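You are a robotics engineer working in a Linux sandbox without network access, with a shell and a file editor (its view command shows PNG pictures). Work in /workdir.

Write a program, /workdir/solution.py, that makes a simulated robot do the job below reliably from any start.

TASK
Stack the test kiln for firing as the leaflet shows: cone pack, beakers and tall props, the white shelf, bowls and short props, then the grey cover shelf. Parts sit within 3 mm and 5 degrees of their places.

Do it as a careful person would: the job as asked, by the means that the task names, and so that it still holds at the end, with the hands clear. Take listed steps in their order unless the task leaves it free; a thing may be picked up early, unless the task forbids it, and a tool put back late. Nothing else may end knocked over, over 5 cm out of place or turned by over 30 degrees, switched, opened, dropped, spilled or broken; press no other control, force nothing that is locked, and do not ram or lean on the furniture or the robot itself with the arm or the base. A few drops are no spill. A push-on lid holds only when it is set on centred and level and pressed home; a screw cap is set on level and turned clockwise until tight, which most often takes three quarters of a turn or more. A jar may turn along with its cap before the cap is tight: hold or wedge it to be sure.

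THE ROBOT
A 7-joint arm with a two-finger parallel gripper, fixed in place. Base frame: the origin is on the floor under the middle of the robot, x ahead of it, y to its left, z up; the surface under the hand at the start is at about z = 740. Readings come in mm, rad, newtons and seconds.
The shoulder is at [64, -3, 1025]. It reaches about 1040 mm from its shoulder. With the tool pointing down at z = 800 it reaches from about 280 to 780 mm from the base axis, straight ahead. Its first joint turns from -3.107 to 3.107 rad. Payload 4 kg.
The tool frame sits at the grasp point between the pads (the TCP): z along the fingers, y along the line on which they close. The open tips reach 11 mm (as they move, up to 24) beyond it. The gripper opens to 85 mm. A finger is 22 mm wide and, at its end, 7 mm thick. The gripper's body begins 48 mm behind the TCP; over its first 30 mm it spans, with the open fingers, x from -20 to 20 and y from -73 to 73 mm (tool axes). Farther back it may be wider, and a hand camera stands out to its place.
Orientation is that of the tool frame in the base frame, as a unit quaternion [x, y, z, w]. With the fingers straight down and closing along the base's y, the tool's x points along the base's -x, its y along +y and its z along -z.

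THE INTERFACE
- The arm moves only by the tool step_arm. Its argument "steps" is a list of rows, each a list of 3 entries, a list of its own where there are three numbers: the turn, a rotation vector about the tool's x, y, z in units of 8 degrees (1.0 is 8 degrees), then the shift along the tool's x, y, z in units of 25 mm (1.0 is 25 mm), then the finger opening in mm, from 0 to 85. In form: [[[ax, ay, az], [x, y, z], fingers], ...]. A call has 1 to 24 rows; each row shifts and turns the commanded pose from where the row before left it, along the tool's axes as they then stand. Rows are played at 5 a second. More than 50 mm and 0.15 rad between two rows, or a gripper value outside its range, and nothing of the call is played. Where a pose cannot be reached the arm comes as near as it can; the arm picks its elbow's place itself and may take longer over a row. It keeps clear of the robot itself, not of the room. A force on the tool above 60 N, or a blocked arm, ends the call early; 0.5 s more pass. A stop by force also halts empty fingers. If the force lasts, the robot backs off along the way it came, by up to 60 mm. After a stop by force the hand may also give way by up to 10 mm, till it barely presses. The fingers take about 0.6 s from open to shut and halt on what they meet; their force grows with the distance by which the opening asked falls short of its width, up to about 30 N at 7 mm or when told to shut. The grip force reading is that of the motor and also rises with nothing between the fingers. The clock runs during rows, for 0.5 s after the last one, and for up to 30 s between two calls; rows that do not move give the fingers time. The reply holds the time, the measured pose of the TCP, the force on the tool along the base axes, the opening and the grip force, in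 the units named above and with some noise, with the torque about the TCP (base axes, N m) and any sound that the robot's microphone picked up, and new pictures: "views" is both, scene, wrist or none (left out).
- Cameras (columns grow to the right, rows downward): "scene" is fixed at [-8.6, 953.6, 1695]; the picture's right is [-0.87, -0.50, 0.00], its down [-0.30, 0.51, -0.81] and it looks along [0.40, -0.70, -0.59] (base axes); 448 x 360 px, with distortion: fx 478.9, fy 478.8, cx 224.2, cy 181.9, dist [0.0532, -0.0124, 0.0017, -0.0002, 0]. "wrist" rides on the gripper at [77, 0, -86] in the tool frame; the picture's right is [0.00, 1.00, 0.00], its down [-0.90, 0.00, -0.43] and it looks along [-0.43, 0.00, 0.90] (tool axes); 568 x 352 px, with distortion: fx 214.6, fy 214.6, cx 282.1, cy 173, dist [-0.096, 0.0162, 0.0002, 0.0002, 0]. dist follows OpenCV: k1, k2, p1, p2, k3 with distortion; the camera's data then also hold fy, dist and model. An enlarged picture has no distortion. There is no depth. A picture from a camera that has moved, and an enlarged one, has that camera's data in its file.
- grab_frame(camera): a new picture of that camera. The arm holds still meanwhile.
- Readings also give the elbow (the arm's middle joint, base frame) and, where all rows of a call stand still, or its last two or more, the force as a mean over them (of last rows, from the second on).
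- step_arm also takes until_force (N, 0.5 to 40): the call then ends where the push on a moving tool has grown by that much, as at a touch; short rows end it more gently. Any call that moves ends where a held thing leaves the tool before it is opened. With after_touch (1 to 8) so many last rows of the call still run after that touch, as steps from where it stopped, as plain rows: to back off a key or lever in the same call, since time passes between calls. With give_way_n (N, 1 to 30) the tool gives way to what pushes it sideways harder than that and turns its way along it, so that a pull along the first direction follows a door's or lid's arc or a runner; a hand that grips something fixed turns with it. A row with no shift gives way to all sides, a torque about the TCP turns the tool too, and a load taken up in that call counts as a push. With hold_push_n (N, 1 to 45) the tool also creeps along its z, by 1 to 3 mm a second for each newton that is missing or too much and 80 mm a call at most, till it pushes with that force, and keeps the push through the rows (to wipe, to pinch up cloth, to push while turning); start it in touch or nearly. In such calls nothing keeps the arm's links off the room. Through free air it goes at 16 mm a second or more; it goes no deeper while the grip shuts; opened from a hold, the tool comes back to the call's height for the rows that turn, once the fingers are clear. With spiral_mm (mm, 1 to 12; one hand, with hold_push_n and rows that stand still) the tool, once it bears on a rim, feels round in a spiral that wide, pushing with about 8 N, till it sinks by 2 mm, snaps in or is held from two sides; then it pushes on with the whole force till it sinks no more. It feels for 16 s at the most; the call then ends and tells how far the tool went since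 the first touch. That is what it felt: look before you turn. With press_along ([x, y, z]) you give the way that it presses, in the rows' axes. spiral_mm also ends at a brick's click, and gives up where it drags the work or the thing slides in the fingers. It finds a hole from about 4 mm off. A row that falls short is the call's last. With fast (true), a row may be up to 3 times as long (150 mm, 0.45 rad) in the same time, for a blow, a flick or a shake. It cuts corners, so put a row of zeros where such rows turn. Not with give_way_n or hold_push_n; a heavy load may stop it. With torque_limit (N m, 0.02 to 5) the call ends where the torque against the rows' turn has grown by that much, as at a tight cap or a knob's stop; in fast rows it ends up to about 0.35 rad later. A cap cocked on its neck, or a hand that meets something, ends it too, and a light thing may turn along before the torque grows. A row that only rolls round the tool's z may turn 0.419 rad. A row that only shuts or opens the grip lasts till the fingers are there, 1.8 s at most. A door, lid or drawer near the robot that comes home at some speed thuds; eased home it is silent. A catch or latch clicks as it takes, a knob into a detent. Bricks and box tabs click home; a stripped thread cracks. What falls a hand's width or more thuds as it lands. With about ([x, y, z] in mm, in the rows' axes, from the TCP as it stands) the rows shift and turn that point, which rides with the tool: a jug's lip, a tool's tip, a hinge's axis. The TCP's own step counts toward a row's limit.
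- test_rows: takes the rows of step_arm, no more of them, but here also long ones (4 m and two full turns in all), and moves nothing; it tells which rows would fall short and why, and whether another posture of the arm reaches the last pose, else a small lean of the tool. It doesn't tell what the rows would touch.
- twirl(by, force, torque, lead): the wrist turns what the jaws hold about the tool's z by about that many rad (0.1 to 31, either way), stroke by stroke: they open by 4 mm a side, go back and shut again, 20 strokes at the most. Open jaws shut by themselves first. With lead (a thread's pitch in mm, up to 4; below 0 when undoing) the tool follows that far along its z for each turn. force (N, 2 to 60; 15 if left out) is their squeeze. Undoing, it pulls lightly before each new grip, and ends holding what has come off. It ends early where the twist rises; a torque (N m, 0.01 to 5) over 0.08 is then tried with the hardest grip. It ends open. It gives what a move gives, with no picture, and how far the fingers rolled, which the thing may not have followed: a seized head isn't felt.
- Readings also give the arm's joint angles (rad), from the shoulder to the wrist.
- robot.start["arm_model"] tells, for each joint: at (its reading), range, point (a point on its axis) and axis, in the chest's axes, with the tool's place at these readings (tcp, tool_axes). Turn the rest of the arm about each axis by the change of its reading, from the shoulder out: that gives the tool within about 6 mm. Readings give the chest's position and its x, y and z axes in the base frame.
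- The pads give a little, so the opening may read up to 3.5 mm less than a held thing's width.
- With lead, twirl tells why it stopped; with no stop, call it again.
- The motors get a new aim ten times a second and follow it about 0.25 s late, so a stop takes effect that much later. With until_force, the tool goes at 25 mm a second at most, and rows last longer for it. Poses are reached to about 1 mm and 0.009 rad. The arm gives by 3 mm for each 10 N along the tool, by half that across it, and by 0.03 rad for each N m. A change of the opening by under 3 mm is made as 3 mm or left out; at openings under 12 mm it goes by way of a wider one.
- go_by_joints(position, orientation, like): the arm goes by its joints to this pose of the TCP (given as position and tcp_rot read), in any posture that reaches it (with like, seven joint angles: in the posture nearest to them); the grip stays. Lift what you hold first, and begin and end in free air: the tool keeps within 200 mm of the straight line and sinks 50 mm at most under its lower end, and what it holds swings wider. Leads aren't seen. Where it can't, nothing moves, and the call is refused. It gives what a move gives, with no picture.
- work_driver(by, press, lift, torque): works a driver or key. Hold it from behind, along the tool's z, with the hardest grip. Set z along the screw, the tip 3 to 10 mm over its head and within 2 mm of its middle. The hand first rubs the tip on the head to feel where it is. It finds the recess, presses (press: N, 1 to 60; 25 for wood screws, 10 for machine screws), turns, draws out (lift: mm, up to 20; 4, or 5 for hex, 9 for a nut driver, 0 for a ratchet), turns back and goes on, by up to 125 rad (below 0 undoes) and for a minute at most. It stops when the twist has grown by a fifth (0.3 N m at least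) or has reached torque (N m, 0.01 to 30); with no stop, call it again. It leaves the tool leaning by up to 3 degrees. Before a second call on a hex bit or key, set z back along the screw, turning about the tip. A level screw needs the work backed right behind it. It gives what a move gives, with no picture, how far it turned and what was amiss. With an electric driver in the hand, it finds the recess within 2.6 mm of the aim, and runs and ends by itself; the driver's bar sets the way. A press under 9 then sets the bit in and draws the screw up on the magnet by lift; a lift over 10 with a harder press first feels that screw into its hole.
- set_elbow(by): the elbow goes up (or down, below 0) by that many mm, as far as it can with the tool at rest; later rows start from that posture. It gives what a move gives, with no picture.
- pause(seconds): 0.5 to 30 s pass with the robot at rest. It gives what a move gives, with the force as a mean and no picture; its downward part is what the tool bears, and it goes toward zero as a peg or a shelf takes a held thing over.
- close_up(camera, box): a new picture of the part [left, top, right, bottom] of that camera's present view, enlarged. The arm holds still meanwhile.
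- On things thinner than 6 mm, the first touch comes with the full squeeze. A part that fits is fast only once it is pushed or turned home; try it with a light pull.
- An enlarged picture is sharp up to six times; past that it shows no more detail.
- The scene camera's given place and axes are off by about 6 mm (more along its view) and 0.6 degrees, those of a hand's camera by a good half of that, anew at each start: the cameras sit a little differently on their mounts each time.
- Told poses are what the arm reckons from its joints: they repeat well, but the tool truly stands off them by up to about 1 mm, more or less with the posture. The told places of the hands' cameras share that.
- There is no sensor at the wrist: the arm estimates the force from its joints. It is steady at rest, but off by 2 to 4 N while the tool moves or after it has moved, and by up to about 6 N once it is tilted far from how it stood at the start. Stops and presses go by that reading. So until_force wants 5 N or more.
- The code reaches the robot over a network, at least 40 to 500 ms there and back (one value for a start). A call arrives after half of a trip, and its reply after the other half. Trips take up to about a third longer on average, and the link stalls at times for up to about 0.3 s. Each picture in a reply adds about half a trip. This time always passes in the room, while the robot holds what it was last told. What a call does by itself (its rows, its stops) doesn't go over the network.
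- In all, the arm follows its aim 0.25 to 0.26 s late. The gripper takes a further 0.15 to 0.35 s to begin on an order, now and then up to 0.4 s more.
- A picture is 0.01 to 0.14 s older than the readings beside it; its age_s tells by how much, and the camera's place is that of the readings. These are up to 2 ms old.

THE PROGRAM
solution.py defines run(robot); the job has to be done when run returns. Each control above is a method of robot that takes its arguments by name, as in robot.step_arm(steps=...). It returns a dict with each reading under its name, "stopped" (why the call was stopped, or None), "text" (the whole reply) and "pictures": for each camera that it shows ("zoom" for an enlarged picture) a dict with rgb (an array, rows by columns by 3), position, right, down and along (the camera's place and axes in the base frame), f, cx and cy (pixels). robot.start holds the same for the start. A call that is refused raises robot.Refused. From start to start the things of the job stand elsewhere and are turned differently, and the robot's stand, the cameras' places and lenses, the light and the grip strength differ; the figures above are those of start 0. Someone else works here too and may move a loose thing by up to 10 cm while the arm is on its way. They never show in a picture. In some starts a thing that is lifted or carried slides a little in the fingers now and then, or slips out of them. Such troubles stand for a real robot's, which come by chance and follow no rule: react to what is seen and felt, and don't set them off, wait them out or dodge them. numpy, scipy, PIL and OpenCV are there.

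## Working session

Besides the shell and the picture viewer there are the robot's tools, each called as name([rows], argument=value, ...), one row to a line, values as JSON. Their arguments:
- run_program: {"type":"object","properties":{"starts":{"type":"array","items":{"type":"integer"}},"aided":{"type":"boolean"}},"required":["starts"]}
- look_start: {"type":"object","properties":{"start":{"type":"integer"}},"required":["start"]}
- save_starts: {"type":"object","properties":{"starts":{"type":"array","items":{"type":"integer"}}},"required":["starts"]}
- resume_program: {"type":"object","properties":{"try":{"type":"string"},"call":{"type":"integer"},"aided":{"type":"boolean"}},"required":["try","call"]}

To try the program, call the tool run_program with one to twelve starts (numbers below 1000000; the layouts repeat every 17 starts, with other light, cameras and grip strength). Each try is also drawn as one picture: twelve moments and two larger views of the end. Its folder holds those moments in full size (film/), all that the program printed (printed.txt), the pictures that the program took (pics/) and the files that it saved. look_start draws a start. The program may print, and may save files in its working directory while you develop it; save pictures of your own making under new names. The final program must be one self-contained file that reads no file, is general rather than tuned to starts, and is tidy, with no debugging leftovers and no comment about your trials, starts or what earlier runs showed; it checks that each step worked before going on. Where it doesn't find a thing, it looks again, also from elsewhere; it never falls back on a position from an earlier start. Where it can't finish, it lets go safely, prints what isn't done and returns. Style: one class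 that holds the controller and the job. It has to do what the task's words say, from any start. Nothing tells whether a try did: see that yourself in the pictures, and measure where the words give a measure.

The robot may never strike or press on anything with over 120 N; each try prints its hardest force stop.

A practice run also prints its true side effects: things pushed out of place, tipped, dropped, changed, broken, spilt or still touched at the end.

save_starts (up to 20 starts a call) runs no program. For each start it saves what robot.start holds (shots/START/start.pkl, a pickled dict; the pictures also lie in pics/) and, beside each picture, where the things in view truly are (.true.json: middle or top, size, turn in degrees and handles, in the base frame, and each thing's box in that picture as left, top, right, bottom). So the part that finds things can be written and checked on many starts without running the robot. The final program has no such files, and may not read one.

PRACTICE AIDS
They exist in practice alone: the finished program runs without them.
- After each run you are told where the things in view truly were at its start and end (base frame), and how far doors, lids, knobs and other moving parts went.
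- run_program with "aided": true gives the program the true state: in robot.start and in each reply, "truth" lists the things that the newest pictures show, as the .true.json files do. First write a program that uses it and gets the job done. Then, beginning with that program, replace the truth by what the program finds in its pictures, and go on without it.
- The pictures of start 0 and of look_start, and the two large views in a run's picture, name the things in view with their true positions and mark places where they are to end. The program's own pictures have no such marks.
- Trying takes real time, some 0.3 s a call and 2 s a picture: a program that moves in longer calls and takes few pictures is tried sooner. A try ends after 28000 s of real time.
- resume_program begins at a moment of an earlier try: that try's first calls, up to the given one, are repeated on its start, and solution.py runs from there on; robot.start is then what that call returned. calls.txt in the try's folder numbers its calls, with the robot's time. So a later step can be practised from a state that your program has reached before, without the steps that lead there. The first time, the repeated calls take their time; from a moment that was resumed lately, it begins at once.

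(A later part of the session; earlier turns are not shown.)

```bash
cd /workdir; cat dev/see.py
```

```text
    # ---- the parts' shapes ----

    @staticmethod
    def loft(rings, painted):
        """Points on the edges of the surface through these closed rings. Each row holds the point, the way along
        the edge, the normals on its two sides, whether it is a crease and whether it has the part's colour."""
        rings = np.array(rings, float)
        ahead = np.roll(rings, -1, axis=1)
        normals = np.cross(ahead[1:] - rings[:-1], rings[1:] - ahead[:-1])
        normals /= np.linalg.norm(normals, axis=-1, keepdims=True)
        rows = []
        for i, j in np.ndindex(len(rings) - 2, rings.shape[1]):
            edges = [(ahead[i + 1, j], normals[i, j], i in (0, len(rings) - 3))]
            if i + 3 < len(rings):
                edges.append((rings[i + 2, j], normals[i + 1, j - 1], False))
            for end, beside, outermost in edges:
                start, normal = rings[i + 1, j], normals[i + 1, j]
                count, crease = int(np.ceil(np.linalg.norm(end - start) / 4.2)), outermost or beside @ normal < 0.75
                rows += [[*(start + (end - start) * (k + 0.5) / count), *((end - start) / count), *beside, *normal, crease, painted]
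                         for k in range(count)]
        return np.array(rows)

    def edge_model(self, kind):
        def solid(rings, painted=True):
            first, last = ((ring + ring.mean(0)) / 2 for ring in (rings[0], rings[-1]))
            return self.loft([first, *rings, last], painted)

        if kind.shape == "round":
            return solid([self.circle(radius * 1.002, z, count=36)[0] for radius, z in kind.profile])
        if kind.shape == "pack":
            bearings = (np.arange(4)[:, None] * 90 + [0, 30, 60, 90]).ravel() * DEG
            core = np.repeat([(1, 1, 0), (-1, 1, 0), (-1, -1, 0), (1, -1, 0)], 4, axis=0) * (PACK_SIZE / 2 - PACK_EDGE)
            base = [core + PACK_EDGE * np.cos(a) * self.heading(bearings)
                    + (PACK_SIZE[2] / 2 + np.sign(a) * (PACK_SIZE[2] / 2 - PACK_EDGE) + PACK_EDGE * np.sin(a)) * UP
                    for a in np.array([-75, -45, -15, 15, 45, 75]) * DEG]
            base = [base[0] * [0.01, 0.01, 1], *base, base[-1] * [0.01, 0.01, 1]]
            corners = self.heading(THIRDS - np.pi / 2)
            cones = [solid([corners * radius + (x, 0, z) for radius, z in CONE_PROFILE], False) for x in CONE_PLACES]
            return np.vstack([solid(base), *cones])
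        edge = np.arcsin(SPOKE_WIDTH / 2 / SHELF_HOLE)
        window = np.vstack([SHELF_HOLE * self.heading(np.linspace(120 * DEG - edge, edge, 16)),
                            SPOKE_WIDTH / np.sqrt(3) * self.heading(60 * DEG)])
        wider = 2 * window - window.mean(0)
        top = kind.height * UP
        parts = [self.loft(np.array([wider, window, window + top, wider + top]) @ self.spin(a).T, False) for a in THIRDS]
        return np.vstack([solid([self.circle(kind.radius, z, count=72)[0] for z in (0, kind.height)], False), *parts])

    # ---- seeing the parts ----

    @staticmethod
    def chroma(rgb):
        red, green, blue = np.moveaxis(np.log(rgb + 6), -1, 0)
        return np.stack([red - green, (red + green) / 2 - blue], -1)

    def develop(self, view):
        """Adds to a picture what the search for parts works on."""
        smooth = cv2.GaussianBlur(view.rgb, (0, 0), np.clip(view.f / 400, 0.5, 1.3))
        tint = (self.chroma(smooth) - self.cast).astype(np.float32)
        view.tone, view.clear, view.colours = np.log(smooth + 12), self.unhidden(view), {}
        view.hue = np.degrees(np.arctan2(tint[..., 1], tint[..., 0])) % 360
        view.saturation = np.linalg.norm(tint, axis=-1)
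        return view

    @staticmethod
    def colour(view, name):
        """How much each pixel has the colour of this kind of part."""
        if name not in view.colours:
            low, high, pale = KINDS[name].colour or (-9, 369, 1e-9)
            view.colours[name] = (np.clip((view.saturation / pale - 1) / 0.75, 0, 1)
                                  * np.clip(np.minimum(view.hue - low, high - view.hue) / 4 + 0.6, 0, 1))
        return view.colours[name]

    def polarity(self, view, name, pixels, outward):
        """1 at edges that may be the outline of a part of this kind, and little where its colour is stronger outside."""
        inside, outside = (self.sample(self.colour(view, name), side) * self.sample(view.saturation, side)
                           for side in (pixels - outward, pixels + outward))
        return np.clip(((inside + 0.05) / (outside + 0.05) - 0.55) / 0.3, 0.1, 1)

    def in_sight(self, points, eye, posts):
        """Whether none of the upright cylinders stands between these points and the camera above them."""
        rays, offsets = (eye - points)[:, None], posts[:, :2] - points[:, None, :2]
        enter, leave = (np.clip((z - points[:, 2:]) / np.maximum(rays[..., 2], 1), 0, 1) for z in (posts[:, 4], posts[:, 2] - 2))
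        nearest = np.clip((offsets * rays[..., :2]).sum(-1) / ((rays[..., :2] ** 2).sum(-1) + 1e-6), enter, leave)
        return ~((leave > enter) & (np.linalg.norm(offsets - nearest[..., None] * rays[..., :2], axis=-1) < posts[:, 3])).any(1)

    def contour(self, thing, view, posts):
        """The thing's edges that the camera sees: points in the base frame, the way outward across them in the picture,
        their lengths as seen, and the pixels to a millimetre."""
        model, eye = self.models[thing.kind], self.camera(view)[0]
        sight = (eye - thing.point) @ thing.turn - model[:, :3]
        front, back = ((model[:, k:k + 3] * sight).sum(1) > 0 for k in (6, 9))
        shown = (front != back) | (front & (model[:, 12] > 0))
        model, outline = model[shown], (front != back)[shown]
        points = model[:, :3] @ thing.turn.T + thing.point
        along, outward = (self.project(view, points + way @ thing.turn.T) - self.project(view, points)
                          for way in (model[:, 3:6], model[:, 6:9] + model[:, 9:12]))
        length = np.linalg.norm(along, axis=1) + 1e-6
        across = along[:, ::-1] * [1, -1] / length[:, None]
        across[(across * outward).sum(1) < 0] *= -1
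        scale = view.f / max((thing.point - eye) @ view.axes[2], 40)
        length = np.minimum(length / scale, 5)
        return Record(points=points, across=across, painted=model[:, 13] > 0, outline=outline, scale=scale,
                      weight=length * self.in_sight(points, eye, posts), whole=length.sum())

    def likeness(self, thing, views, posts, shifts=np.zeros((1, 3)), slack=1.3):
        """For each shift of the thing, the share of its contour that shows as an edge of its colour, and how many
        whole views of it that share rests on."""
        found, seen = np.zeros(len(shifts)), np.zeros(len(shifts))
        for view in views:
            edges = self.contour(thing, view, posts)
            pixels = self.project(view, edges.points + shifts[:, None])
            weight = edges.weight * self.sample(view.clear, pixels) / edges.whole
            if not weight.any():
                continue
            step, colour = edges.across * max(1.2, slack * edges.scale), self.colour(view, thing.kind)
            contrast = np.linalg.norm(self.sample(view.tone, pixels + step) - self.sample(view.tone, pixels - step), axis=-1)
            inside, outside = self.sample(colour, pixels - step), self.sample(colour, pixels + step)
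            painted = np.where(edges.outline, inside * self.polarity(view, thing.kind, pixels, step), np.maximum(inside, outside))
            found += (weight * np.minimum(contrast / 0.3, 1) * np.where(edges.painted, painted, 1)).sum(1)
            seen += weight.sum(1)
        return found / (seen + 0.05), seen

    def coloured_share(self, thing, views):
        """The share of the thing's visible surface that has its colour, and how much of the surface that is."""
        model, posts = self.models[thing.kind], self.obstacles(thing)
        points = model[:, :3] @ thing.turn.T + thing.point
        found = seen = 0.0
        for view in views:
            eye, pixels = self.camera(view)[0], self.project(view, points)
            facing = ((model[:, 9:12] @ thing.turn.T) * (eye - points)).sum(1) > 0.3 * np.linalg.norm(eye - thing.point)
            weight = facing * model[:, 13] * self.in_sight(points, eye, posts) * self.sample(view.clear, pixels)
            found, seen = found + weight @ self.sample(self.colour(view, thing.kind), pixels), seen + weight.sum()
        return found / (seen + 1), seen / len(model)

    @staticmethod
    def shifted(thing, twist, pivot):
        turn = Rotation.from_rotvec(twist[3:]).as_matrix()
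        return Record(kind=thing.kind, point=pivot + turn @ (thing.point - pivot) + twist[:3], turn=turn @ thing.turn)

    def refine(self, thing, views, posts, freedom, pivot=None, prior=None):
        """Fits the thing's contour to the edges in the pictures. Each row of freedom is a way in which it may
        differ from its pose so far: a shift and a turn about the pivot, as large as is to be expected."""
        pivot = thing.point if pivot is None else pivot
        amounts = np.zeros(len(freedom)) if prior is None else prior
        fitted = self.shifted(thing, amounts @ freedom, pivot)
        for reach in (3.0, 2.0, 1.2, 0.8):
            slopes, gaps, weights = [], [], []
            for view in views:
                edges = self.contour(fitted, view, posts)
                span = max(1.6, reach * edges.scale)
                offsets = np.linspace(-span, span, 25)
                pixels = self.project(view, edges.points)
                lines = pixels[:, None] + offsets[:, None] * edges.across[:, None]
                step = edges.across[:, None] * 0.8
                contrast = np.linalg.norm(self.sample(view.tone, lines + step) - self.sample(view.tone, lines - step), axis=-1)
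                contrast *= np.where((edges.outline & edges.painted)[:, None], self.polarity(view, thing.kind, lines, 2.5 * step), 1)
                best = (contrast * (1 - 0.6 * (offsets / span) ** 2)).argmax(1)[:, None]
                peak = np.maximum(contrast - 0.7 * np.take_along_axis(contrast, best, 1), 1e-9)
                peak *= abs(offsets - offsets[best]) < 2
                moves = freedom[:, None, :3] + np.cross(freedom[:, None, 3:], edges.points - pivot)
                slope = ((self.project(view, edges.points + 0.01 * moves) - pixels) * edges.across).sum(-1).T * 100
                blur = np.hypot(0.5, 0.15 * edges.scale)
                slopes.append(slope / blur)
                gaps.append((peak * offsets).sum(1) / peak.sum(1) / blur)
                weights.append(edges.weight / 12 * self.sample(view.clear, lines).min(1) * np.clip(contrast.max(1) / 0.15 - 0.2, 0, 1))
            slopes, gaps, weights = np.vstack(slopes), np.concatenate(gaps), np.concatenate(weights)
            change = np.zeros(len(freedom))
            for _ in range(5):
                trust = weights / (1 + ((gaps - slopes @ change) / (1.2 * reach)) ** 2)
                change = np.linalg.solve(slopes.T * trust @ slopes + np.eye(len(freedom)), slopes.T * trust @ gaps - amounts)
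            amounts = amounts + change
            fitted = self.shifted(thing, amounts @ freedom, pivot)
        return fitted

    def postures(self, name, fallen):
        """The ways in which a part stands, or lies when it has fallen: its turn and its origin's height over the ground."""
        kind, yaws = KINDS[name], np.arange(0, 360, 15) * DEG
        if not fallen:
            return [(self.spin(yaw), 0.0) for yaw in {"round": yaws[:1], "pack": yaws[:12], "shelf": yaws[:8]}[kind.shape]]
        if kind.shape == "round":
            (low_radius, low), (high_radius, high) = kind.profile[1:3]
            tipped = Rotation.from_euler("y", np.pi / 2 - np.arctan2(high_radius - low_radius, high - low)).as_matrix()
        else:
            tipped = Rotation.from_euler("x", np.pi / 2).as_matrix()
        lift = -(self.models[name][:, :3] @ tipped[2]).min()
        if "prop" in name:
            return [(self.spin(yaw) @ tipped, lift) for yaw in yaws[:12]]
        return [(self.spin(yaw) @ tipped, lift) for yaw in yaws] + [(FINGERS_DOWN, kind.height)] * (kind.shape == "round")

    @staticmethod
    def resting(name, spot, turn, lift):
        """A part in this posture with its middle over the spot."""
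        return Record(kind=name, point=spot + lift * UP - turn[:, 2] * [1, 1, 0] * KINDS[name].height / 2, turn=turn)

    @staticmethod
    def middle(thing):
        return thing.point + thing.turn[:, 2] * KINDS[thing.kind].height / 2

    def best_fit(self, guesses, views, posts, reach, loose=False):
        """The guess that fits the pictures best once it is shifted by up to reach and refined, with its likeness.
        A loose thing may also be tilted or stand higher or lower."""
        steps = np.linspace(-reach, reach, 2 * int(np.ceil(reach / 3)) + 1)
        shifts = np.stack(np.meshgrid(steps, steps, 0), -1).reshape(-1, 3)
        rough = []
        for guess in guesses:
            share, seen = self.likeness(guess, views, posts, shifts, 2.0)
            share *= np.minimum(seen / (0.7 * seen.max() + 1e-6), 1)
            rough.append((share.max(), Record(kind=guess.kind, point=guess.point + shifts[share.argmax()], turn=guess.turn)))
        fits = []
        for _, guess in sorted(rough, key=lambda pair: -pair[0])[:3]:
            spins = KINDS[guess.kind].shape != "round" or abs(guess.turn[2, 2]) < 0.9
            freedom = np.diag([4, 4, 6 * loose, 0.15 * loose, 0.15 * loose, 0.15 * spins])
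            fit = self.refine(guess, views, posts, freedom, self.middle(guess))
            fit.likeness, fit.seen = (value[0] for value in self.likeness(fit, views, posts))
            fits.append(fit)
        return max(fits, key=lambda fit: fit.likeness)

    def on_table(self, points):
        local = (points - self.kiln.point) @ self.kiln.turn
        return (local[..., 0] > -TABLE_FRONT) & (local[..., 0] < TABLE_BACK) & (abs(local[..., 1]) < TABLE_HALF)

    def plans(self, views, images, z, centre, half, cell):
        """The mean of one image from each view on the level plane at z, where the hand does not hide it."""
        corner, size = centre[:2] - half, 2 * np.asarray(half)
        seen = sum(self.floor_plan(view, view.clear, corner, size, z, cell) for view in views)
        total = sum(self.floor_plan(view, view.clear * image, corner, size, z, cell) for view, image in zip(views, images))
        cells = np.stack(np.meshgrid(*(corner[i] + np.arange(0, size[i], cell) for i in (0, 1)), z, indexing="ij"), -1)[:, :, 0]
        return total / np.maximum(seen, 0.5), seen, cells

    @staticmethod
    def peaks(score, cells, least, apart, count):
        spots = []
        while len(spots) < count and score.max() > least:
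            spots.append(cells[np.unravel_index(score.argmax(), score.shape)])
            score = np.where(np.linalg.norm(cells - spots[-1], axis=-1) < apart, -np.inf, score)
        return spots

    def supports(self):
        """The level surfaces that small parts come to rest on, highest first: middle and radius."""
        shelves = [(thing.point + KINDS[thing.kind].height * UP, KINDS[thing.kind].radius)
                   for thing in self.things if KINDS[thing.kind].shape == "shelf"]
        levels = shelves + [(self.kiln.point, KILN_RADIUS), (self.kiln.point - KILN_HEIGHT * UP, TABLE_HALF * 1.5)]
        return sorted(levels, key=lambda level: -level[0][2])

    def coloured_spots(self, name, views):
        """Spots on the supports where the pictures show the colour of this kind of part, and no known part explains it."""
        images = []
        for view in views:
            images.append(self.colour(view, name).copy())
            for thing in self.things:
                if KINDS[thing.kind].colour == KINDS[name].colour:
                    pixels = self.project(view, self.models[thing.kind][:, :3] @ thing.turn.T + thing.point)
                    cv2.fillConvexPoly(images[-1], cv2.convexHull(np.clip(pixels, -9000, 9000).astype(np.int32)), 0)
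        spots = []
        for centre, radius in self.supports():
            share, seen, cells = self.plans(views, images, centre[2] + 11, centre, [min(radius, TABLE_FRONT), min(radius, TABLE_HALF)], 3.0)
            score = self.ring_mean(share, -9, 12, 3.0) * np.minimum(0.6 + 0.2 * seen, 1)
            score *= self.on_table(cells) & (np.linalg.norm((cells - centre)[..., :2], axis=-1) < radius)
            if radius > KILN_RADIUS:
                score *= np.linalg.norm((cells - self.kiln.point)[..., :2], axis=-1) > KILN_RADIUS
            spots += [spot - 11 * UP for spot in self.peaks(score, cells, 0.25, 26, 10)]
        return sorted(spots, key=lambda spot: spot[2])

    def shelf_spots(self, views):
        """Spots where the pictures show a pale disc with a darker middle, at the heights at which shelves lie."""
        spots = []
        for z in (self.table + REST_HEIGHT, self.kiln.point[2] + 100):
            light, seen, cells = self.plans(views, [view.tone.mean(-1) for view in views], z + 9, self.kiln.point, [TABLE_FRONT, TABLE_HALF], 3.0)
            light = np.where(seen > 0.5, light, np.median(light[seen > 0.5]))
            hole, inner, outer, beyond = (self.ring_mean(light, *radii, 3.0) for radii in ((18, 38), (47, 62), (78, 90), (100, 112)))
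            score = np.minimum(inner - hole, 2 * (outer - beyond)) * self.on_table(cells)
            spots += [spot - 9 * UP for spot in self.peaks(score, cells, 0.08, 100, 3)]
        return spots

    def overlaps(self, thing):
        balls = self.outline(thing)[:, :3] @ thing.turn.T + thing.point
        return any(np.linalg.norm(balls[:, None] - (self.outline(other)[:, :3] @ other.turn.T + other.point), axis=-1).min() < 3.5
                   or np.linalg.norm(self.middle(thing) - self.middle(other)) < 20 for other in self.things)

    def missing(self):
        return [name for name in KINDS if sum(thing.kind == name for thing in self.things) < PARTS.count(name)]

    def find_parts(self, views):
        """Adds to the known things those missing ones that the pictures show, standing or fallen."""
        if any(KINDS[name].shape == "shelf" for name in self.missing()):
            for spot in self.shelf_spots(views):
                guesses = [Record(kind="white shelf", point=spot, turn=turn) for turn, _ in self.postures("white shelf", False)]
                fit = self.best_fit(guesses, views, self.obstacles(), 9)
                if fit.likeness < GOOD_FIT:
                    fit = self.best_fit([fit], views, self.obstacles(), 9, loose=True)
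                fit.kind = self.shelf_kind(fit, views)
                self.admit(fit)
        for fallen in (False, True):
            for colour in dict.fromkeys(KINDS[name].colour for name in self.missing() if KINDS[name].colour):
                names = [name for name in KINDS if KINDS[name].colour == colour]
                for spot in self.coloured_spots(names[0], views):
                    if not set(names) & set(self.missing()):
                        break
                    near = sorted(views, key=lambda view: -self.likeness(Record(kind=names[0], point=spot, turn=np.eye(3)), [view], self.obstacles())[1][0]
                                  + np.linalg.norm(view.eye - spot) / 1000)[:3]
                    guesses = [self.resting(name, spot, *posture) for name in names for posture in self.postures(name, fallen)]
                    self.admit(self.best_fit(guesses, near, self.obstacles(), 21))

    def shelf_kind(self, shelf, views):
        """Tells the shelves apart by how light they are against the table."""
        ratios = []
        for view in views:
            face = self.project(view, self.circle(55, 9)[0] @ shelf.turn.T + shelf.point)
            around = self.project(view, self.circle(190, 0, shelf.point * [1, 1, 0] + self.table * UP)[0])
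            lights = [self.sample(view.tone, pixels).mean(-1)[self.sample(view.clear, pixels) > 0.9] for pixels in (face, around)]
            if min(map(len, lights)) > 12:
                ratios.append(np.median(lights[0]) - np.median(lights[1]))
        return "white shelf" if ratios and np.median(ratios) > 0.47 else "grey shelf"

    def admit(self, fit):
        ok = fit.likeness > GOOD_FIT and fit.seen > 0.3 and fit.kind in self.missing() and not self.overlaps(fit)
        self.note('admit', fit, ok) #DEV
        if ok:
            fit.place, fit.inspected, fit.doubted = None, False, False
            self.things.append(fit)
```

```bash
cd /workdir; cat dev/job.py
```

```text
    # ---- keeping track of the parts ----

    @staticmethod
    def upright(thing):
        return thing.turn[2, 2] > 0.99

    def span(self, thing):
        """The heights of the thing's lowest and highest points."""
        heights = self.models[thing.kind][:, :3] @ thing.turn[2] + thing.point[2]
        return heights.min() - COLLAR_HEIGHT * (KINDS[thing.kind].shape == "shelf"), heights.max()

    def frame(self, thing, margin):
        """Points round the thing that a close look has to take in."""
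        kind = KINDS[thing.kind]
        return np.vstack([self.circle(kind.radius + margin, z, count=8)[0] for z in (-margin / 2, kind.height + margin / 2)]) @ thing.turn.T + thing.point

    def on_kiln(self):
        return [thing for thing in self.things if np.linalg.norm((self.middle(thing) - self.kiln.point)[:2]) < KILN_RADIUS]

    def forget(self, thing):
        self.things = [other for other in self.things if other is not thing]

    def update(self, thing, views, reach, doubtful=False):
        """Measures the thing anew in these pictures; tells whether it is there, or None if they do not show its place.
        A doubtful thing may face the other way or, if it has fallen, lie at any height and tilt."""
        guesses, loose = [thing], doubtful and not self.upright(thing)
        if doubtful and not loose:
            guesses.append(Record(kind=thing.kind, point=thing.point, turn=thing.turn @ self.spin(np.pi)))
        posts = self.obstacles(thing)
        if self.likeness(thing, views, posts)[1][0] < 0.2:
            return None
        fit, moved = (self.best_fit(guesses, views, posts, shift, loose) for shift in (0, reach))
        if moved.likeness > fit.likeness + 0.06:
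            fit = moved
        self.note('update', fit, thing) #DEV
        if fit.likeness < GOOD_FIT:
            return False
        thing.point, thing.turn = fit.point, fit.turn
        return True

    def view_from(self, point, side, height, points=None, back=0):
        """A picture of the point from this height over it, this far to its left and this far toward the robot,
        or from as much higher as is safe."""
        outward = self.azimuth(point)
        eye = point + height * UP + side * self.heading(outward + np.pi / 2) - back * self.heading(outward)
        options = np.array([(lift, yaw * DEG, lean * DEG, roll * DEG) for lift in (0, 30, 60, 100, 150)
                            for yaw in (0, -70, 70) for lean in (-12, 0, 14, 28) for roll in (-20, 0, 20)])
        poses = np.array([self.eye_pose(eye + lift * UP, outward + yaw, lean, roll) for lift, yaw, lean, roll in options])
        turns = self.turn_of(poses)
        eyes = poses[:, :3] + turns @ self.eye
        right, down, along = self.eye_axes @ np.einsum("nij,ni->jn", turns, point - eyes)
        costs = ((right / along / 1.2) ** 2 + ((down / along + 0.15) / 0.6) ** 2 + np.linalg.norm(eyes - eye, axis=1) / 80
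                 + options[:, 1:] ** 2 @ [0.3, 0.5, 1.0] + 100 * ~self.reachable(poses)
                 + 10 * np.maximum(25 - self.clearance(poses, self.moving_shape()), 0))
        self.travel(poses[costs.argmin()])
        return self.look(points)

    def neighbours_unmoved(self, point, busy):
        """Whether the things round this point still stand where they did, as far as a wide picture shows them."""
        view, posts = self.look(), self.cylinders(self.in_hand()) if self.held else self.cylinders(busy)
        shifts = np.mgrid[-2:3:2, -2:3:2, :1].reshape(3, -1).T
        for thing in self.things:
            if thing is not busy and not thing.doubted and np.linalg.norm(thing.point - point) < 170:
                others = [self.obstacles(thing), posts]
                share, seen = self.likeness(thing, [view], np.vstack(others), shifts, 2.0)
                self.note('neighbour', thing, (share.max(), seen.mean())) #DEV
                if seen.mean() > 0.35 and share.max() < 0.4:
                    thing.doubted = True
                    return False
        return True

    def inspect(self, thing):
        """Measures the thing from two sides, with its height and tilt if it has fallen; tells whether it is there."""
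        self.opening = 85.0
        height = 330 if KINDS[thing.kind].shape == "shelf" else 200
        views = [self.view_from(self.middle(thing), side, height, self.frame(thing, 16)) for side in (70, -70)]
        there = self.update(thing, views, 9, doubtful=True)
        thing.inspected = True
        return there is not False

    def review(self, views):
        """Checks the known things against wide pictures and looks for the missing ones in them."""
        for thing in sorted(self.things, key=lambda thing: -thing.point[2]):
            before = thing.point, thing.turn
            there = self.update(thing, views, 6)
            if there is False:
                self.forget(thing)
            elif np.linalg.norm(thing.point - before[0]) < 4.5:
                thing.point, thing.turn = before
            else:
                thing.place, thing.inspected = None, False
        self.find_parts(views)

    def survey(self):
        """Looks over the whole table, and again from other places while parts are missing; tells whether all are found."""
        for spots, height in SURVEYS:
            views = []
            for x, y in spots:
                self.travel(self.eye_pose(self.kiln.point + self.kiln.turn @ (x, y, height), 0.0, 14 * DEG))
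                self.opening = 85.0
                views.append(self.look())
            self.review(views)
            if not self.missing():
                return True
        return False

    def search(self, thing):
        """Looks for a thing that is not where it was."""
        self.forget(thing)
        self.rise(max(0, self.table + 200 - self.pose()[2]), 25)
        self.opening = 85.0
        self.review([self.view_from(thing.point, side, 340) for side in (90, -90)])
        if self.missing():
            self.survey()

    # ---- grips ----

    def grips(self, name, turning):
        """The ways to hold a part, as hand poses in its own frame: from above, or also from the side to turn it over.
        Grips of one family are alike but for the part's symmetry."""
        kind, grips = KINDS[name], []
        leans = np.arange(-180, 180, 7.5) if turning else np.arange(-10, 56, 2.5 if kind.shape == "shelf" else 5)
        for lean in leans * DEG:
            fingers = np.array([np.sin(lean), 0, -np.cos(lean)])
            if kind.shape == "round":
                holds = [(0.62 * kind.height, 4), (0.62 * kind.height, 10)] if turning else [(kind.height - kind.hold, kind.hold)]
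                grips += [(height * UP + fingers * depth, yaw, lean, 2 * kind.radius, 16, (lean, depth), (depth < 5) / 2)
                          for height, depth in holds for yaw in np.arange(0, 360, 10) * DEG]
            elif kind.shape == "pack":
                for yaw, width in zip(np.arange(4) * np.pi / 2, PACK_SIZE[[1, 0, 1, 0]]):
                    grips += [(np.array([ahead * np.sin(lean), 0, 2.5 + 11 * abs(np.sin(lean))]), yaw, lean, width, 16,
                               (lean, yaw, ahead), (width == PACK_SIZE[0]) / 2 + (5 - ahead) / 10) for ahead in (5, -1)]
            elif 0 <= lean < 42 * DEG:
                depth = max(2, 13 - 22 * np.sin(lean))
                sunk = 22 * np.cos(lean) + (depth + 22 * np.sin(lean)) * np.tan(lean)
                inner = 4.7 + min(3, (32.4 - sunk) / 2)
                for side, front in ((0, inner + sunk), (np.pi, -inner)):
                    tips = np.array([front - 11 * np.cos(lean), 0, kind.height - depth - 11 * np.sin(lean)])
                    grips += [(tips, yaw + side, lean, SPOKE_WIDTH, 7, (lean, side), 0) for yaw in THIRDS]
        return [Record(pose=np.array([*self.spin(yaw) @ (tips - self.tip(width) * np.array([np.sin(lean), 0, -np.cos(lean)])), yaw, 0, lean]),
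                       width=width, opening=width + play, family=family, cost=cost)
                for tips, yaw, lean, width, play, family, cost in grips]

    def on(self, place, poses):
        """Hand poses given in the frame of a thing or a place, in the base frame."""
        return self.pose_of(poses[..., :3] @ place.turn.T + place.point, place.turn @ self.turn_of(poses))

    def grip_costs(self, grips, place, thing):
        """How awkward each grip is on the thing when it is at this place; infinite where it cannot be done."""
        poses = self.on(place, np.array([grip.pose for grip in grips]))
        headroom = 30 if KINDS[thing.kind].shape == "shelf" else 60
        possible = ((abs(poses[:, 4]) < 0.45) & (abs(poses[:, 5]) < 1.2)
                    & self.reachable(poses, thing) & self.reachable(self.raised(poses, headroom), thing))
        ground = self.span(place)[0]
        gaps = np.full(len(grips), -1.0)
        for width, opening in {(grip.width, grip.opening) for grip in grips}:
            these = possible & np.array([grip.width == width for grip in grips])
            these[these] = self.lowest(poses[these], self.hand_shape(width)) > ground + 1.2
            if these.any():
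                gaps[these] = self.clearance(poses[these], self.hand_shape(opening), thing, max(ground, place.point[2] * self.upright(place)))
        twist = abs(poses[:, 3] - self.azimuth(poses))
        strain = np.maximum(np.linalg.norm(self.wrist(poses), axis=1) - self.stretch(None)[1] + 20, 0) / 40
        costs = 0.5 * twist**2 + 8 * poses[:, 4] ** 2 + 2 * poses[:, 5] ** 2 + strain + 6 * np.exp(-np.maximum(gaps, 0) / 4)
        return np.where(gaps > 1, costs, np.inf)

    def choose_grip(self, thing, place, origin=None):
        """The best grip to take the thing by, and the grip of its family that it is set down by."""
        origin = origin or thing
        grips = self.grips(thing.kind, min(origin.turn[2, 2], place.turn[2, 2]) < 0.8)
        taking, setting = self.grip_costs(grips, origin, thing), self.grip_costs(grips, place, thing)
        best = {}
        for index in np.argsort(-setting):
            best[grips[index].family] = index
        costs = taking + [setting[best[grip.family]] + grip.cost for grip in grips]
        if np.isinf(costs.min()):
            return None
        grip = grips[costs.argmin()]
        return Record(taking=grip, setting=grips[best[grip.family]], cost=costs.min())

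    def spare_spots(self, thing):
        """Spots on the open table with room for the thing, the best first."""
        posts = self.obstacles(thing)
        spots = np.vstack([self.shoulder + reach * self.heading(np.arange(-70, 71, 5) * DEG) for reach in range(400, 660, 50)])
        spots[:, 2] = self.table
        radius = KINDS[thing.kind].radius
        spots = spots[(spots[:, 0] > self.kiln.point[0] - TABLE_FRONT + 70 + radius) & (abs(spots[:, 1] - self.kiln.point[1]) < 560)]
        room = (np.linalg.norm(spots[:, None, :2] - posts[:, :2], axis=-1) - posts[:, 3]).min(1) - radius
        merit = np.minimum(room, 70 if self.upright(thing) else 130) - 0.03 * np.linalg.norm(spots - thing.point, axis=1)
        spots = self.peaks(np.where(room > 15, merit, -np.inf), spots, -np.inf, 90, 5)
        if KINDS[thing.kind].shape == "shelf":
            empty = [np.array(rest[:3]) for rest in self.rests if all(
                np.linalg.norm((other.point - rest[:3])[:2]) > radius + KINDS[other.kind].radius for other in self.things if other is not thing)]
            spots = empty + [spot + COLLAR_HEIGHT * UP for spot in spots]
        return spots

    def spare_place(self, thing, place):
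        """Where and how to set the thing down so that it gets nearer to being put in its place: standing if that can
        be done, else lying so that it can be stood up next."""
        yaws = np.arange(0, 360, 30) * DEG if KINDS[thing.kind].shape != "round" else [0.0]
        spots = self.spare_spots(thing)
        for lying in (False, True)[:1 + (thing.turn[2, 2] < 0.8)]:
            for spot in spots:
                standing = [Record(kind=thing.kind, point=spot, turn=self.spin(yaw)) for yaw in yaws]
                steps = [(step, [place]) for step in standing]
                if lying:
                    steps = [(self.resting(thing.kind, spot, *posture), standing[::3]) for posture in self.postures(thing.kind, True)[:24:3]]
                options = []
                for step, goals in steps:
                    there = self.choose_grip(thing, step)
                    onward = [self.choose_grip(thing, goal, step) for goal in goals if there]
                    options += [(there.cost + plan.cost, step) for plan in onward if plan]
                    if there and not lying and not any(onward):
                        options.append((there.cost + 20, step))
                if options:
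                    return min(options, key=lambda option: option[0])[1]
        return None

    def gets_boxed_in(self, thing):
        """Whether the stack, by the time the part is due, would leave the hand too little room at it."""
        top = max(place.point[2] for place in self.places if place.kind == thing.kind) + 55
        grips = self.grips(thing.kind, False)
        now = self.grip_costs(grips, thing, thing).min()
        self.rests.append((*self.kiln.point[:2], top, KINDS["white shelf"].radius))
        later = self.grip_costs(grips, thing, thing).min()
        self.rests.pop()
        return later > now + 1.2

    # ---- moving one part ----

    def approach(self, thing, place):
        """Brings the open hand just over the thing and aims it by a close look; gives the grips to use, or None."""
        for _ in range(3):
            plan = self.choose_grip(thing, place)
            if plan is None:
                return None
            grip = plan.taking
            aim = self.on(thing, grip.pose)
            height = self.span(thing)[1] + 9 - self.lowest(aim[None], self.hand_shape(grip.opening))[0]
            self.opening = min(self.opening, grip.opening)
            if not self.travel(self.raised(aim, height)):
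                return None
            self.fingers(grip.opening)
            if self.update(thing, [self.look(self.frame(thing, 10))], 6) is False or not self.neighbours_unmoved(thing.point, thing):
                self.search(thing)
                return None
            if self.near(self.on(thing, grip.pose), aim, 6, 0.12) and np.isfinite(self.grip_costs([grip], thing, thing)[0]):
                plan.height = height
                return plan
        return None

    def take(self, thing, plan):
        """Grips the thing and lifts it off; tells whether it is in the hand."""
        grip = plan.taking
        if self.descend(self.on(thing, grip.pose), plan.height - 3):
            self.fingers(0.0)
            self.note('shut', thing) #DEV
            if abs(self.reading["width"] - grip.width + 1) < 4:
                turn = self.measured_turn()
                point = turn.T @ (thing.point - self.reading["position"])
                self.held = Record(thing=thing, width=self.reading["width"], turn=self.turn_of(grip.pose).T, point=point)
                self.held.point[1] = 0.0
                if KINDS[thing.kind].shape == "shelf" and abs(thing.point[2] - self.table - REST_HEIGHT) < 4 and len(self.rests) < 2:
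                    self.rests.append((*thing.point, REST_RADIUS))
                thing.place = None
                self.rise(20, 8)
                return True
            self.fingers(grip.opening)
        self.rise(plan.height + 10)
        self.search(thing)
        return False

    def in_hand(self):
        turn = self.measured_turn()
        return Record(kind=self.held.thing.kind, point=self.reading["position"] + turn @ self.held.point, turn=turn @ self.held.turn)

    def measure_held(self, steady=False):
        """Looks at how the part sits in the fingers, in which it may have slid or, unless it hangs steady, swung."""
        thing, tcp, turn = self.in_hand(), np.array(self.reading["position"]), self.measured_turn()
        view, posts = self.look(np.vstack([self.frame(thing, 8), self.frame(thing, 8) - 18 * UP])), self.obstacles(self.held.thing)
        ahead, across, _ = turn.T
        level = np.cross(across, UP)
        freedom = np.array([[*8 * UP, 0, 0, 0], [*1.0 * level, 0, 0, 0], [*0.3 * across, 0, 0, 0],
                            [0, 0, 0, *(0.015 if steady else 0.04) * across], [0, 0, 0, *0.01 * level], [0, 0, 0, *0.01 * UP]])
        slides = np.arange(-26, 5, 1.5)
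        fits = []
        for swing in [0] if steady else [0, -1.5, 1.5, -3, 3, -5, 5, -8, 8]:
            swung = self.shifted(thing, swing * freedom[3], tcp)
            slide = slides[self.likeness(swung, [view], posts, slides[:, None] * UP, 1.5)[0].argmax()]
            fit = self.refine(thing, [view], posts, freedom, tcp, np.array([slide / 8, 0, 0, swing, 0, 0]))
            fit.likeness = self.likeness(fit, [view], posts, slack=0.8)[0][0] - 0.02 * abs(swing)
            fits.append(fit)
        fit = max(fits, key=lambda fit: fit.likeness)
        self.note('held', fit, thing) #DEV
        if fit.likeness > 0.5:
            self.held.point, self.held.turn = turn.T @ (fit.point - tcp), turn.T @ fit.turn

    def set_down(self, place, plan):
        """Sets the held part down at the place and lets go; tells whether it got there."""
        thing = self.held.thing
        wanted = self.turn_of(self.on(place, plan.setting.pose)) @ self.turn_of(plan.taking.pose).T

        def goal():
            turn = wanted @ self.held.turn.T
            return self.pose_of(place.point - 0.3 * UP - turn @ self.held.point, turn)

        if not self.travel(self.raised(goal(), 30)) or not self.neighbours_unmoved(place.point, thing):
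            return False
        for attempt in range(3):
            self.measure_held(attempt == 0 and KINDS[thing.kind].shape == "round" and self.upright(thing) and self.upright(place))
            self.descend(goal(), 12)
            self.note('down', self.in_hand(), place) #DEV
            if not self.holds():
                return False
            if self.pose()[2] < goal()[2] + 2.5:
                break
            self.rise(goal()[2] + 30 - self.pose()[2])
        else:
            return False
        self.fingers(plan.setting.opening)
        self.held = None
        thing.point, thing.turn = place.point, wanted
        self.rise(self.span(thing)[1] + 22 - self.lowest(self.pose()[None], self.hand_shape(self.opening))[0], 12)
        return True

    def let_go(self):
        """Puts what the hand still holds back where it came from, or else straight down."""
        if self.holds():
            thing = self.held.thing
            turn = thing.turn @ self.held.turn.T
            goal = self.pose_of(thing.point - turn @ self.held.point, turn)
            if not self.travel(self.raised(goal, 30)):
                goal = self.raised(self.pose(), self.table - self.span(self.in_hand())[0])
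            self.descend(goal, min(12, self.pose()[2] - goal[2]))
        self.fingers(min(self.held.width + 14, 85))
        self.forget(self.held.thing)
        self.held = None
        self.rise(max(60, self.table + 200 - self.pose()[2]), 20)

    def offset(self, thing, place):
        """How far the thing is from the place, as a share of what is allowed."""
        shape, swing = KINDS[thing.kind].shape, place.turn.T @ thing.turn
        period = {"round": 1e-9, "pack": 2 * np.pi, "shelf": 120 * DEG}[shape]
        yaw = (np.arctan2(swing[1, 0], swing[0, 0]) + period / 2) % period - period / 2
        tilt = np.arccos(np.clip(swing[2, 2], -1, 1))
        return max(np.linalg.norm(thing.point - place.point) / 3, np.hypot(yaw, tilt) / (5 * DEG))

    def carry(self, thing, place):
        """Moves the thing to the place, and sees afterward where it is."""
        self.note('carry', thing, place) #DEV
        plan, stood = self.approach(thing, place), self.upright(thing)
        if plan is None or not self.take(thing, plan):
            return
        if not self.set_down(place, plan):
            self.let_go()
            self.survey()
            return
        thing.inspected = stood and self.upright(thing)
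        if self.update(thing, [self.look(self.frame(thing, 12))], 9) is False:
            self.forget(thing)
            self.survey()

    # ---- the job ----

    def lay_out(self):
        """The places of all parts, in the order in which they are filled."""
        shelf = KINDS["tall prop"].height
        upper = shelf + KINDS["white shelf"].height
        polar = ([(0, 0, 0)] + [(BEAKER_CIRCLE, a, 0) for a in BEAKER_PLACES.values()] + [(COLLAR_CIRCLE, a, 0) for a in THIRDS]
                 + [(0, 0, shelf)] + [(BOWL_CIRCLE, a + 60 * DEG, upper) for a in THIRDS] + [(COLLAR_CIRCLE, a, upper) for a in THIRDS]
                 + [(0, 0, upper + KINDS["short prop"].height)])
        for name, (radius, bearing, z) in zip(PARTS, polar):
            point = self.kiln.point + self.kiln.turn @ (radius * self.heading(np.float64(bearing)) + z * UP)
            turn = self.kiln.turn @ self.spin(-np.pi / 2 * (name == "cone pack"))
            self.places.append(Record(kind=name, point=point, turn=turn, tries=0))

    def open_places(self):
        """The places still to be filled. A part counts as placed when it is well within the tolerance, or just
        within it after several tries."""
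        for place in self.places:
            for thing in self.things:
                if thing.kind == place.kind and thing.place is None and self.offset(thing, place) < (0.65 if place.tries < 3 else 0.9):
                    thing.place = place
        return [place for place in self.places if not any(thing.place is place for thing in self.things)]

    def target(self, place):
        """The place as it is aimed at: what stands on the white shelf goes by where that shelf has come to lie."""
        shelf = next(thing for thing in self.things if thing.kind == "white shelf")
        if shelf.place is None or place.point[2] < shelf.point[2] + 5:
            return place
        yaw = np.arctan2(*(shelf.place.turn.T @ shelf.turn)[1::-1, 0])
        moved = shelf.point + self.spin((yaw + 60 * DEG) % (120 * DEG) - 60 * DEG) @ (place.point - shelf.place.point)
        share = 0.5 if place.kind == "bowl" else 1.0
        return Record(kind=place.kind, point=place.point + share * (moved - place.point) * [1, 1, 0], turn=place.turn)

    def check_stack(self):
        """Looks into the stack from three sides; tells whether all that was placed and can be seen is still in its place."""
        placed = [thing for thing in self.things if thing.place]
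        points = np.vstack([self.circle(115, z, self.kiln.point, 12)[0] for z in (0, max(self.span(thing)[1] for thing in placed) - self.kiln.point[2])])
        self.opening = 85.0
        views = [self.view_from(self.kiln.point, side, 290, points, back) for side, back in ((240, 0), (0, 220), (-240, 0))]
        sound = True
        for thing in placed:
            if self.update(thing, views, 6) is False:
                self.forget(thing)
                sound = False
            elif self.offset(thing, thing.place) > 0.9:
                thing.place, sound = None, False
        if self.missing():
            self.find_parts(views)
        return sound

    def in_the_way(self, place):
        """The highest part on the kiln that has to come off before this place can be filled, if any."""
        blocking = [thing for thing in self.on_kiln() if (thing.point[2] > place.point[2] + 30 if thing.place else thing.kind != place.kind)]
        return max(blocking, key=lambda thing: self.span(thing)[1], default=None)

    def next_move(self, place):
        """The part to move next and where to, for this place to be filled."""
        loose = [thing for thing in self.things if thing.place is None]
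        thing = self.in_the_way(place) or next(
            (thing for thing in loose if thing.kind != place.kind and KINDS[thing.kind].shape == "round"
             and self.upright(thing) and self.gets_boxed_in(thing) and self.spare_place(thing, place)), None)
        if thing is not None:
            return thing, None
        stack = np.linalg.norm([(thing.point - self.kiln.point)[:2] for thing in loose], axis=1)
        return min((pair for pair in zip(loose, stack) if pair[0].kind == place.kind), key=lambda pair: pair[1])[0], self.target(place)

    def stack(self):
        """Fills the places in their order; gives the reason if it cannot go on."""
        if not self.measure_kiln():
            return "the kiln was not found"
        self.lay_out()
        for _ in range(60):
            if self.missing() and not self.survey():
                return "not found: " + ", ".join(self.missing())
            waiting = self.open_places()
            if (not waiting or KINDS[waiting[0].kind].shape == "shelf") and not self.check_stack():
                continue
            if not waiting:
                return None
            place = waiting[0]
            thing, goal = self.next_move(place)
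            doubtful = not self.upright(thing) or KINDS[thing.kind].shape == "pack"
            if doubtful and not thing.inspected and not self.inspect(thing):
                self.search(thing)
                continue
            if goal is None or thing.turn[2, 2] < 0.8 or self.choose_grip(thing, goal) is None:
                goal = self.spare_place(thing, next(place for place in self.places if place.kind == thing.kind))
                if goal is None:
                    return f"the hand finds no way to take the {thing.kind}"
            else:
                place.tries += 1
            self.carry(thing, goal)
        return "too many tries"

    def run(self):
        try:
            self.unfold()
            trouble = self.stack()
            self.opening = 85.0
            self.unfold()
        except self.robot.Refused as refusal:
            trouble = f"a move was refused ({refusal})"
            if self.held:
                self.let_go()
        if trouble:
            undone = [place.kind for place in self.open_places()] if self.places else PARTS
            print(f"Not finished: {trouble}. Not in place: {', '.join(undone)}.")
        else:
            print("The kiln is stacked.")


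def run(robot):
    KilnStacker(robot).run()
```

```bash
cd /workdir; cat dev/spy.py; echo ------; cat dev/build.sh; echo ------; cat dev/ev.py; echo -----; cat dev/off.py; echo -----; cat dev/d5.py; echo ----; cat dev/d8.py; ls runs; df -h . | tail -1
```

```text
import pickle, time, builtins, traceback
LOG=open('log.txt','w')
def log(*a): builtins.print(*a,file=LOG,flush=True)
NAMES={'tall kiln prop':'tall prop','short kiln prop':'short prop','white kiln shelf':'white shelf','grey cover shelf':'grey shelf','small pink bowl':'bowl'}
np.set_printoptions(precision=1,suppress=True,linewidth=200)
class Spy:
    def __init__(s,robot): s.r=robot; s.start=robot.start; s.Refused=robot.Refused; s.truth=[]; s.n=0
    def __getattr__(s,name):
        def f(**kw):
            r=getattr(s.r,name)(**kw); s.n+=1
            if r.get('truth') is not None and r.get('pictures'): s.truth=r['truth']
            extra=[l for l in r['text'].split('\n') if not l.startswith(('time_s','position','tcp_rot','wrist_','width','gripper_f','joint','elbow','chest','pictures','mean force','stops so far','stopped in'))]
            if name not in('close_up','set_elbow') and (r.get('stopped') or extra): log('   CALL',s.n,name,r.get('time_s'),(r.get('stopped') or '')[:90],extra,r.get('position'),r.get('joint angles'),r.get('width'),r.get('wrist_force'))
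            return r
        return f
class Dev(KilnStacker):
    views=[]
    def look(s,points=None):
        v=KilnStacker.look(s,points); import sys
        d=Record(**{k:x for k,x in vars(v).items() if k not in('tone','clear','hue','saturation','colours')}); d.rgb=d.rgb.astype(np.uint8); d.truth=s.robot.truth; d.n=s.robot.n
        f=sys._getframe(1); f=f.f_back if f.f_code.co_name=='view_from' else f; f=f.f_back if f.f_code.co_name=='<listcomp>' else f
        d.tag=f.f_code.co_name; d.things=[Record(kind=t.kind,point=t.point,turn=t.turn,placed=t.place is not None) for t in s.things]; d.held=s.held and Record(kind=s.held.thing.kind,point=s.held.point,turn=s.held.turn,width=s.held.width); d.rests=list(s.rests)
        s.views.append(d); return v
    def true(s,fit):
        c=[t for t in s.robot.truth if NAMES.get(t['name'],t['name'])==fit.kind]
        if not c: return ''
        m=s.middle(fit)+UP*{'white shelf':0,'grey shelf':-3.5}.get(fit.kind,0); t=min(c,key=lambda t:np.linalg.norm(np.array(t['centre'])-m))
        return f"| fit-true {m-t['centre']} tilt {t['tilt']} yaw {t['yaw']}"
    def note(s,what,a,b=None):
        tilt=lambda t:np.degrees(np.arccos(np.clip(t.turn[2,2],-1,1))); yaw=lambda t:np.degrees(np.arctan2(t.turn[1,0],t.turn[0,0]) if abs(t.turn[2,2])>.8 else np.arctan2(t.turn[1,2],t.turn[0,2]))
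        n=s.robot.n; r=s.reading
        if what=='carry': log(f'{n} t={r["time_s"]} CARRY {a.kind} {a.point} tilt {tilt(a):.0f} yaw {yaw(a):.0f} -> {b.point} tilt {tilt(b):.0f}')
        elif what=='admit': log(f'  {n} admit {b} {a.kind} {a.point} tilt {tilt(a):.0f} yaw {yaw(a):.0f} like {a.likeness:.2f}/{a.seen:.1f}')
        elif what=='neighbour':
            if b[1]>.3 and b[0]<.65: log(f'  {n} neighbour {a.kind} {a.point} like {b[0]:.2f}/{b[1]:.2f}',s.true(a))
        elif what=='shut': log(f'  {n} shut w={r["width"]} hand {np.degrees(s.pose()[3:])} F={r["wrist_force"]}')
        elif what=='down': log(f'  {n} down off {a.point-b.point} F={r["wrist_force"]} hand {np.degrees(s.pose()[3:])} J3={r["joint angles"][2]}')
        else: log(f'  {n} {what} {s.views[-1].tag} {a.kind} like {a.likeness:.2f}/{getattr(a,"seen",0):.1f} moved {a.point-b.point} turned {np.degrees(Rotation.from_matrix(a.turn@b.turn.T).as_rotvec())}',s.true(a))
def run(robot):
    a=Dev(Spy(robot)); t=time.time()
    try: a.run()
    except Exception: log(traceback.format_exc()); raise
    finally:
        pickle.dump(dict(views=a.views,mount=a.mount,kiln=a.kiln,cast=a.cast,start={k:v for k,v in robot.start.items()}),open('log.pkl','wb')); log('real',round(time.time()-t),'cpu',round(time.process_time()),'kiln',a.kiln and a.kiln.point)
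------
#!/bin/bash
cd /workdir
python3 - <<'P'
s=open('dev/core.py').read().replace("    #SEE\n",open('dev/see.py').read())
import os
if os.path.exists('dev/job.py'): s+=open('dev/job.py').read()
open('dev/all.py','w').write(s)
P
------
import sys,glob,pickle,re,numpy as np
from types import SimpleNamespace as Record
NAMES={'tall kiln prop':'tall prop','short kiln prop':'short prop','white kiln shelf':'white shelf','grey cover shelf':'grey shelf','small pink bowl':'bowl'}
for d in sorted(glob.glob(f'/workdir/runs/{sys.argv[1]}*/')):
    txt=open(d+'log.txt').read(); print('==',d.split('/')[-2],txt.count('CARRY'),'carries',open(d+'printed.txt').read().strip().split('\n')[-1][:60],txt.strip().split('\n')[-1][:20])
    for l in txt.split('\n'):
        m=re.search(r'(held|update) (\w+) (.*) like ([\d.]+)/([\d.]+) moved \[(.*?)\] turned \[(.*?)\]',l)
        if m:
            mv=np.linalg.norm(np.array(m[6].split(),float)); tr=np.linalg.norm(np.array(m[7].split(),float)); lk=float(m[4])
            if m[1]=='held' and (mv>3.5 or tr>3 or lk<.6) or m[2] in('approach','carry','inspect') and (lk<.7 or mv>(2.2 if m[2]=='carry' else 5)) or len(sys.argv)>2 and (lk<.65 or mv>3): print(l[:170])
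        elif 'left the tool' in l or 'Traceback' in l or 'Error' in l or 'neighbour' in l and float(l.split('like ')[1][:4])<.5 or 'CALL' in l and ('short' in l or 'block' in l or 'reach' in l): print(l[:200])
-----
import sys,glob,pickle,time
sys.path.insert(0,'/workdir'); sys.path.insert(0,'/workdir/dev')
from sheet import sheet
exec(open('/workdir/dev/all.py').read())
np.set_printoptions(precision=2,suppress=True,linewidth=200)
NAMES={'tall kiln prop':'tall prop','short kiln prop':'short prop','white kiln shelf':'white shelf','grey cover shelf':'grey shelf','small pink bowl':'bowl'}
RUNS=['006','007']+['012_start%d/'%k for k in (1,2,3,7,13,16)]
def load(run):
    L=pickle.load(open(glob.glob(f'/workdir/runs/{run}'+('' if run.endswith('/') else '*/')+'log.pkl')[0],'rb'))
    a=KilnStacker(Record(start=L['start'])); a.mount=L['mount']; a.kiln=L['kiln']; a.table=a.kiln.point[2]-60
    v=fl(L['views'][0]); P=np.vstack([a.circle(r,-60,a.kiln.point)[0] for r in (170,200,230)])[None]; px=a.project(v,P); ok=a.sample(a.unhidden(v),px)[0]>.9
    a.cast=np.median(a.chroma(a.sample(v.rgb,px)[0][ok]),0)
    a.cast=L.get('cast',a.cast)
    return a,L['views']
def fl(v):
    w=Record(**vars(v)); w.rgb=v.rgb.astype(np.float32); return w
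def truth(a,v):
    out=[]
    for t in v.truth:
        n=NAMES.get(t['name'],t['name'])
        if n in KINDS: out.append(Record(kind=n,point=np.array([*t['centre'][:2],t['foot_top_z'][0]+7*('shelf' in n)]),turn=a.spin((t['yaw']+90*('shelf' in n))*DEG),tilt=t['tilt'],done=False))
    return out

def draw(a,v,things,scale=1.5,col=(0,255,0),im=None):
    if im is None: im=cv2.resize(v.rgb[...,::-1].astype(np.uint8),None,fx=scale,fy=scale,interpolation=cv2.INTER_CUBIC)
    for t in things:
        e=a.contour(t,v,a.obstacles(getattr(t,'orig',t))); px=a.project(v,e.points); c=a.sample(a.unhidden(v),px[None])[0]
        for p,w,k in zip(px,e.weight,c):
            if w>0 and k>.5: cv2.circle(im,tuple(np.rint(((p+.5)*scale-.5)*8).astype(int)),6,col,-1,cv2.LINE_AA,3)
    return im
-----
exec(open('/workdir/dev/off.py').read())
class Off(KilnStacker):
    def note(s,what,fit,b=None): s.fit=fit
    def look(s,p=None): return s.v
    def on_kiln(s): return []
R=[]
for d in sorted(glob.glob(f'/workdir/runs/{sys.argv[1]}*/')):
    run=d.split('/')[-2]+'/'; a,V=load(run); a.__class__=Off; E=[]
    for v in V:
        if v.tag!='measure_held' or v.n>int(sys.argv[2]): continue
        a.v=a.develop(fl(v)); a.things=[Record(kind=t.kind,point=t.point,turn=t.turn,place=None) for t in v.things]; a.rests=v.rests
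        a.reading=dict(position=v.tcp,tcp_rot=Rotation.from_matrix(v.turn).as_quat(),width=v.width)
        m=[t for t,u in zip(a.things,v.things) if t.kind==v.held.kind and not u.placed][0]
        a.held=Record(thing=m,point=v.held.point,turn=v.held.turn,width=v.held.width); p=a.in_hand(); a.measure_held(len(sys.argv)>3 and KINDS[m.kind].shape=="round" and a.upright(p)); f=a.fit
        c=[t for t in v.truth if NAMES.get(t['name'],t['name'])==f.kind]; mid=a.middle(f)+UP*{'grey shelf':-3.5}.get(f.kind,0)
        if not c: continue
        t=min(c,key=lambda t:np.linalg.norm(np.array(t['centre'])-mid))
        E.append((v.n,f.kind,f.likeness,mid-t['centre'],np.degrees(np.arccos(min(1,f.turn[2,2]))),t['tilt'],f.point-p.point))
    off=np.median([e[3] for e in E],0)
    for n,k,l,e,ti,tt,mv in E:
        R.append((k,l,*(e-off),abs(ti-tt)))
        if l<.6 or np.linalg.norm(e-off)>1.7 or abs(ti-tt)>2: print(run,n,k,'%.2f'%l,'err',e-off,'tilt %.1f'%ti,tt,'moved',mv)
for k in KINDS:
    X=np.array([r[1:] for r in R if r[0]==k]); print(k,len(X),'like min %.2f'%X[:,0].min(),X.mean(0),X.std(0))
----
exec(open('/workdir/dev/off.py').read())
a,V=load('015_start13/'); P=np.random.default_rng(0).normal(size=(5,6))*[100,100,100,.8,.4,.6]+[500,0,900,0,0,0]; print(abs(a.pose_of(P[:,:3],a.turn_of(P))-P).max())
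R={}
for d in sorted(glob.glob(f'/workdir/runs/015*/')):
    run=d.split('/')[-2]+'/'; a,V=load(run); C=[v for v in V if v.tag=='check_stack']
    for k in range(0,min(len(C),9),3):
        W=[a.develop(fl(v)) for v in C[k:k+3]]; a.things=[Record(kind=t.kind,point=t.point,turn=t.turn,place=None) for t in C[k].things]
        top=max([t.point[2] for t in a.on_kiln() if 'shelf' in t.kind]+[0])
        for t in a.on_kiln():
            if t.point[2]<top-20 and 'shelf' not in t.kind:
                r=a.coloured_share(t,W); p=t.point; s=[]
                for ang in range(0,360,60):
                    t.point=p+30*a.heading(np.float64(ang*DEG)); s.append(a.coloured_share(t,W)[0])
                t.point=p; R.setdefault(t.kind,[]).append((*r,*s))
for k,x in R.items(): x=np.array(x); print(k,len(x),'share',np.sort(x[x[:,1]>.03,0])[:6],'seen',np.percentile(x[:,1],[0,50,100]),'displaced',np.percentile(x[:,2:],[25,50,75,90]))
002_start1
003_start0
004_start0
005_start0
006_start0
007_start5
008_start5
009_start5
010_start0
011_start16
012_start1
012_start13
012_start16
012_start2
012_start3
012_start7
013_start0
014_start0
014_start1
015_start13
015_start16
015_start21
015_start22
015_start23
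015_start25
015_start26
015_start27
015_start28
015_start29
015_start31
015_start7
/dev/vda        252G  4.9G   77G   7% /
```

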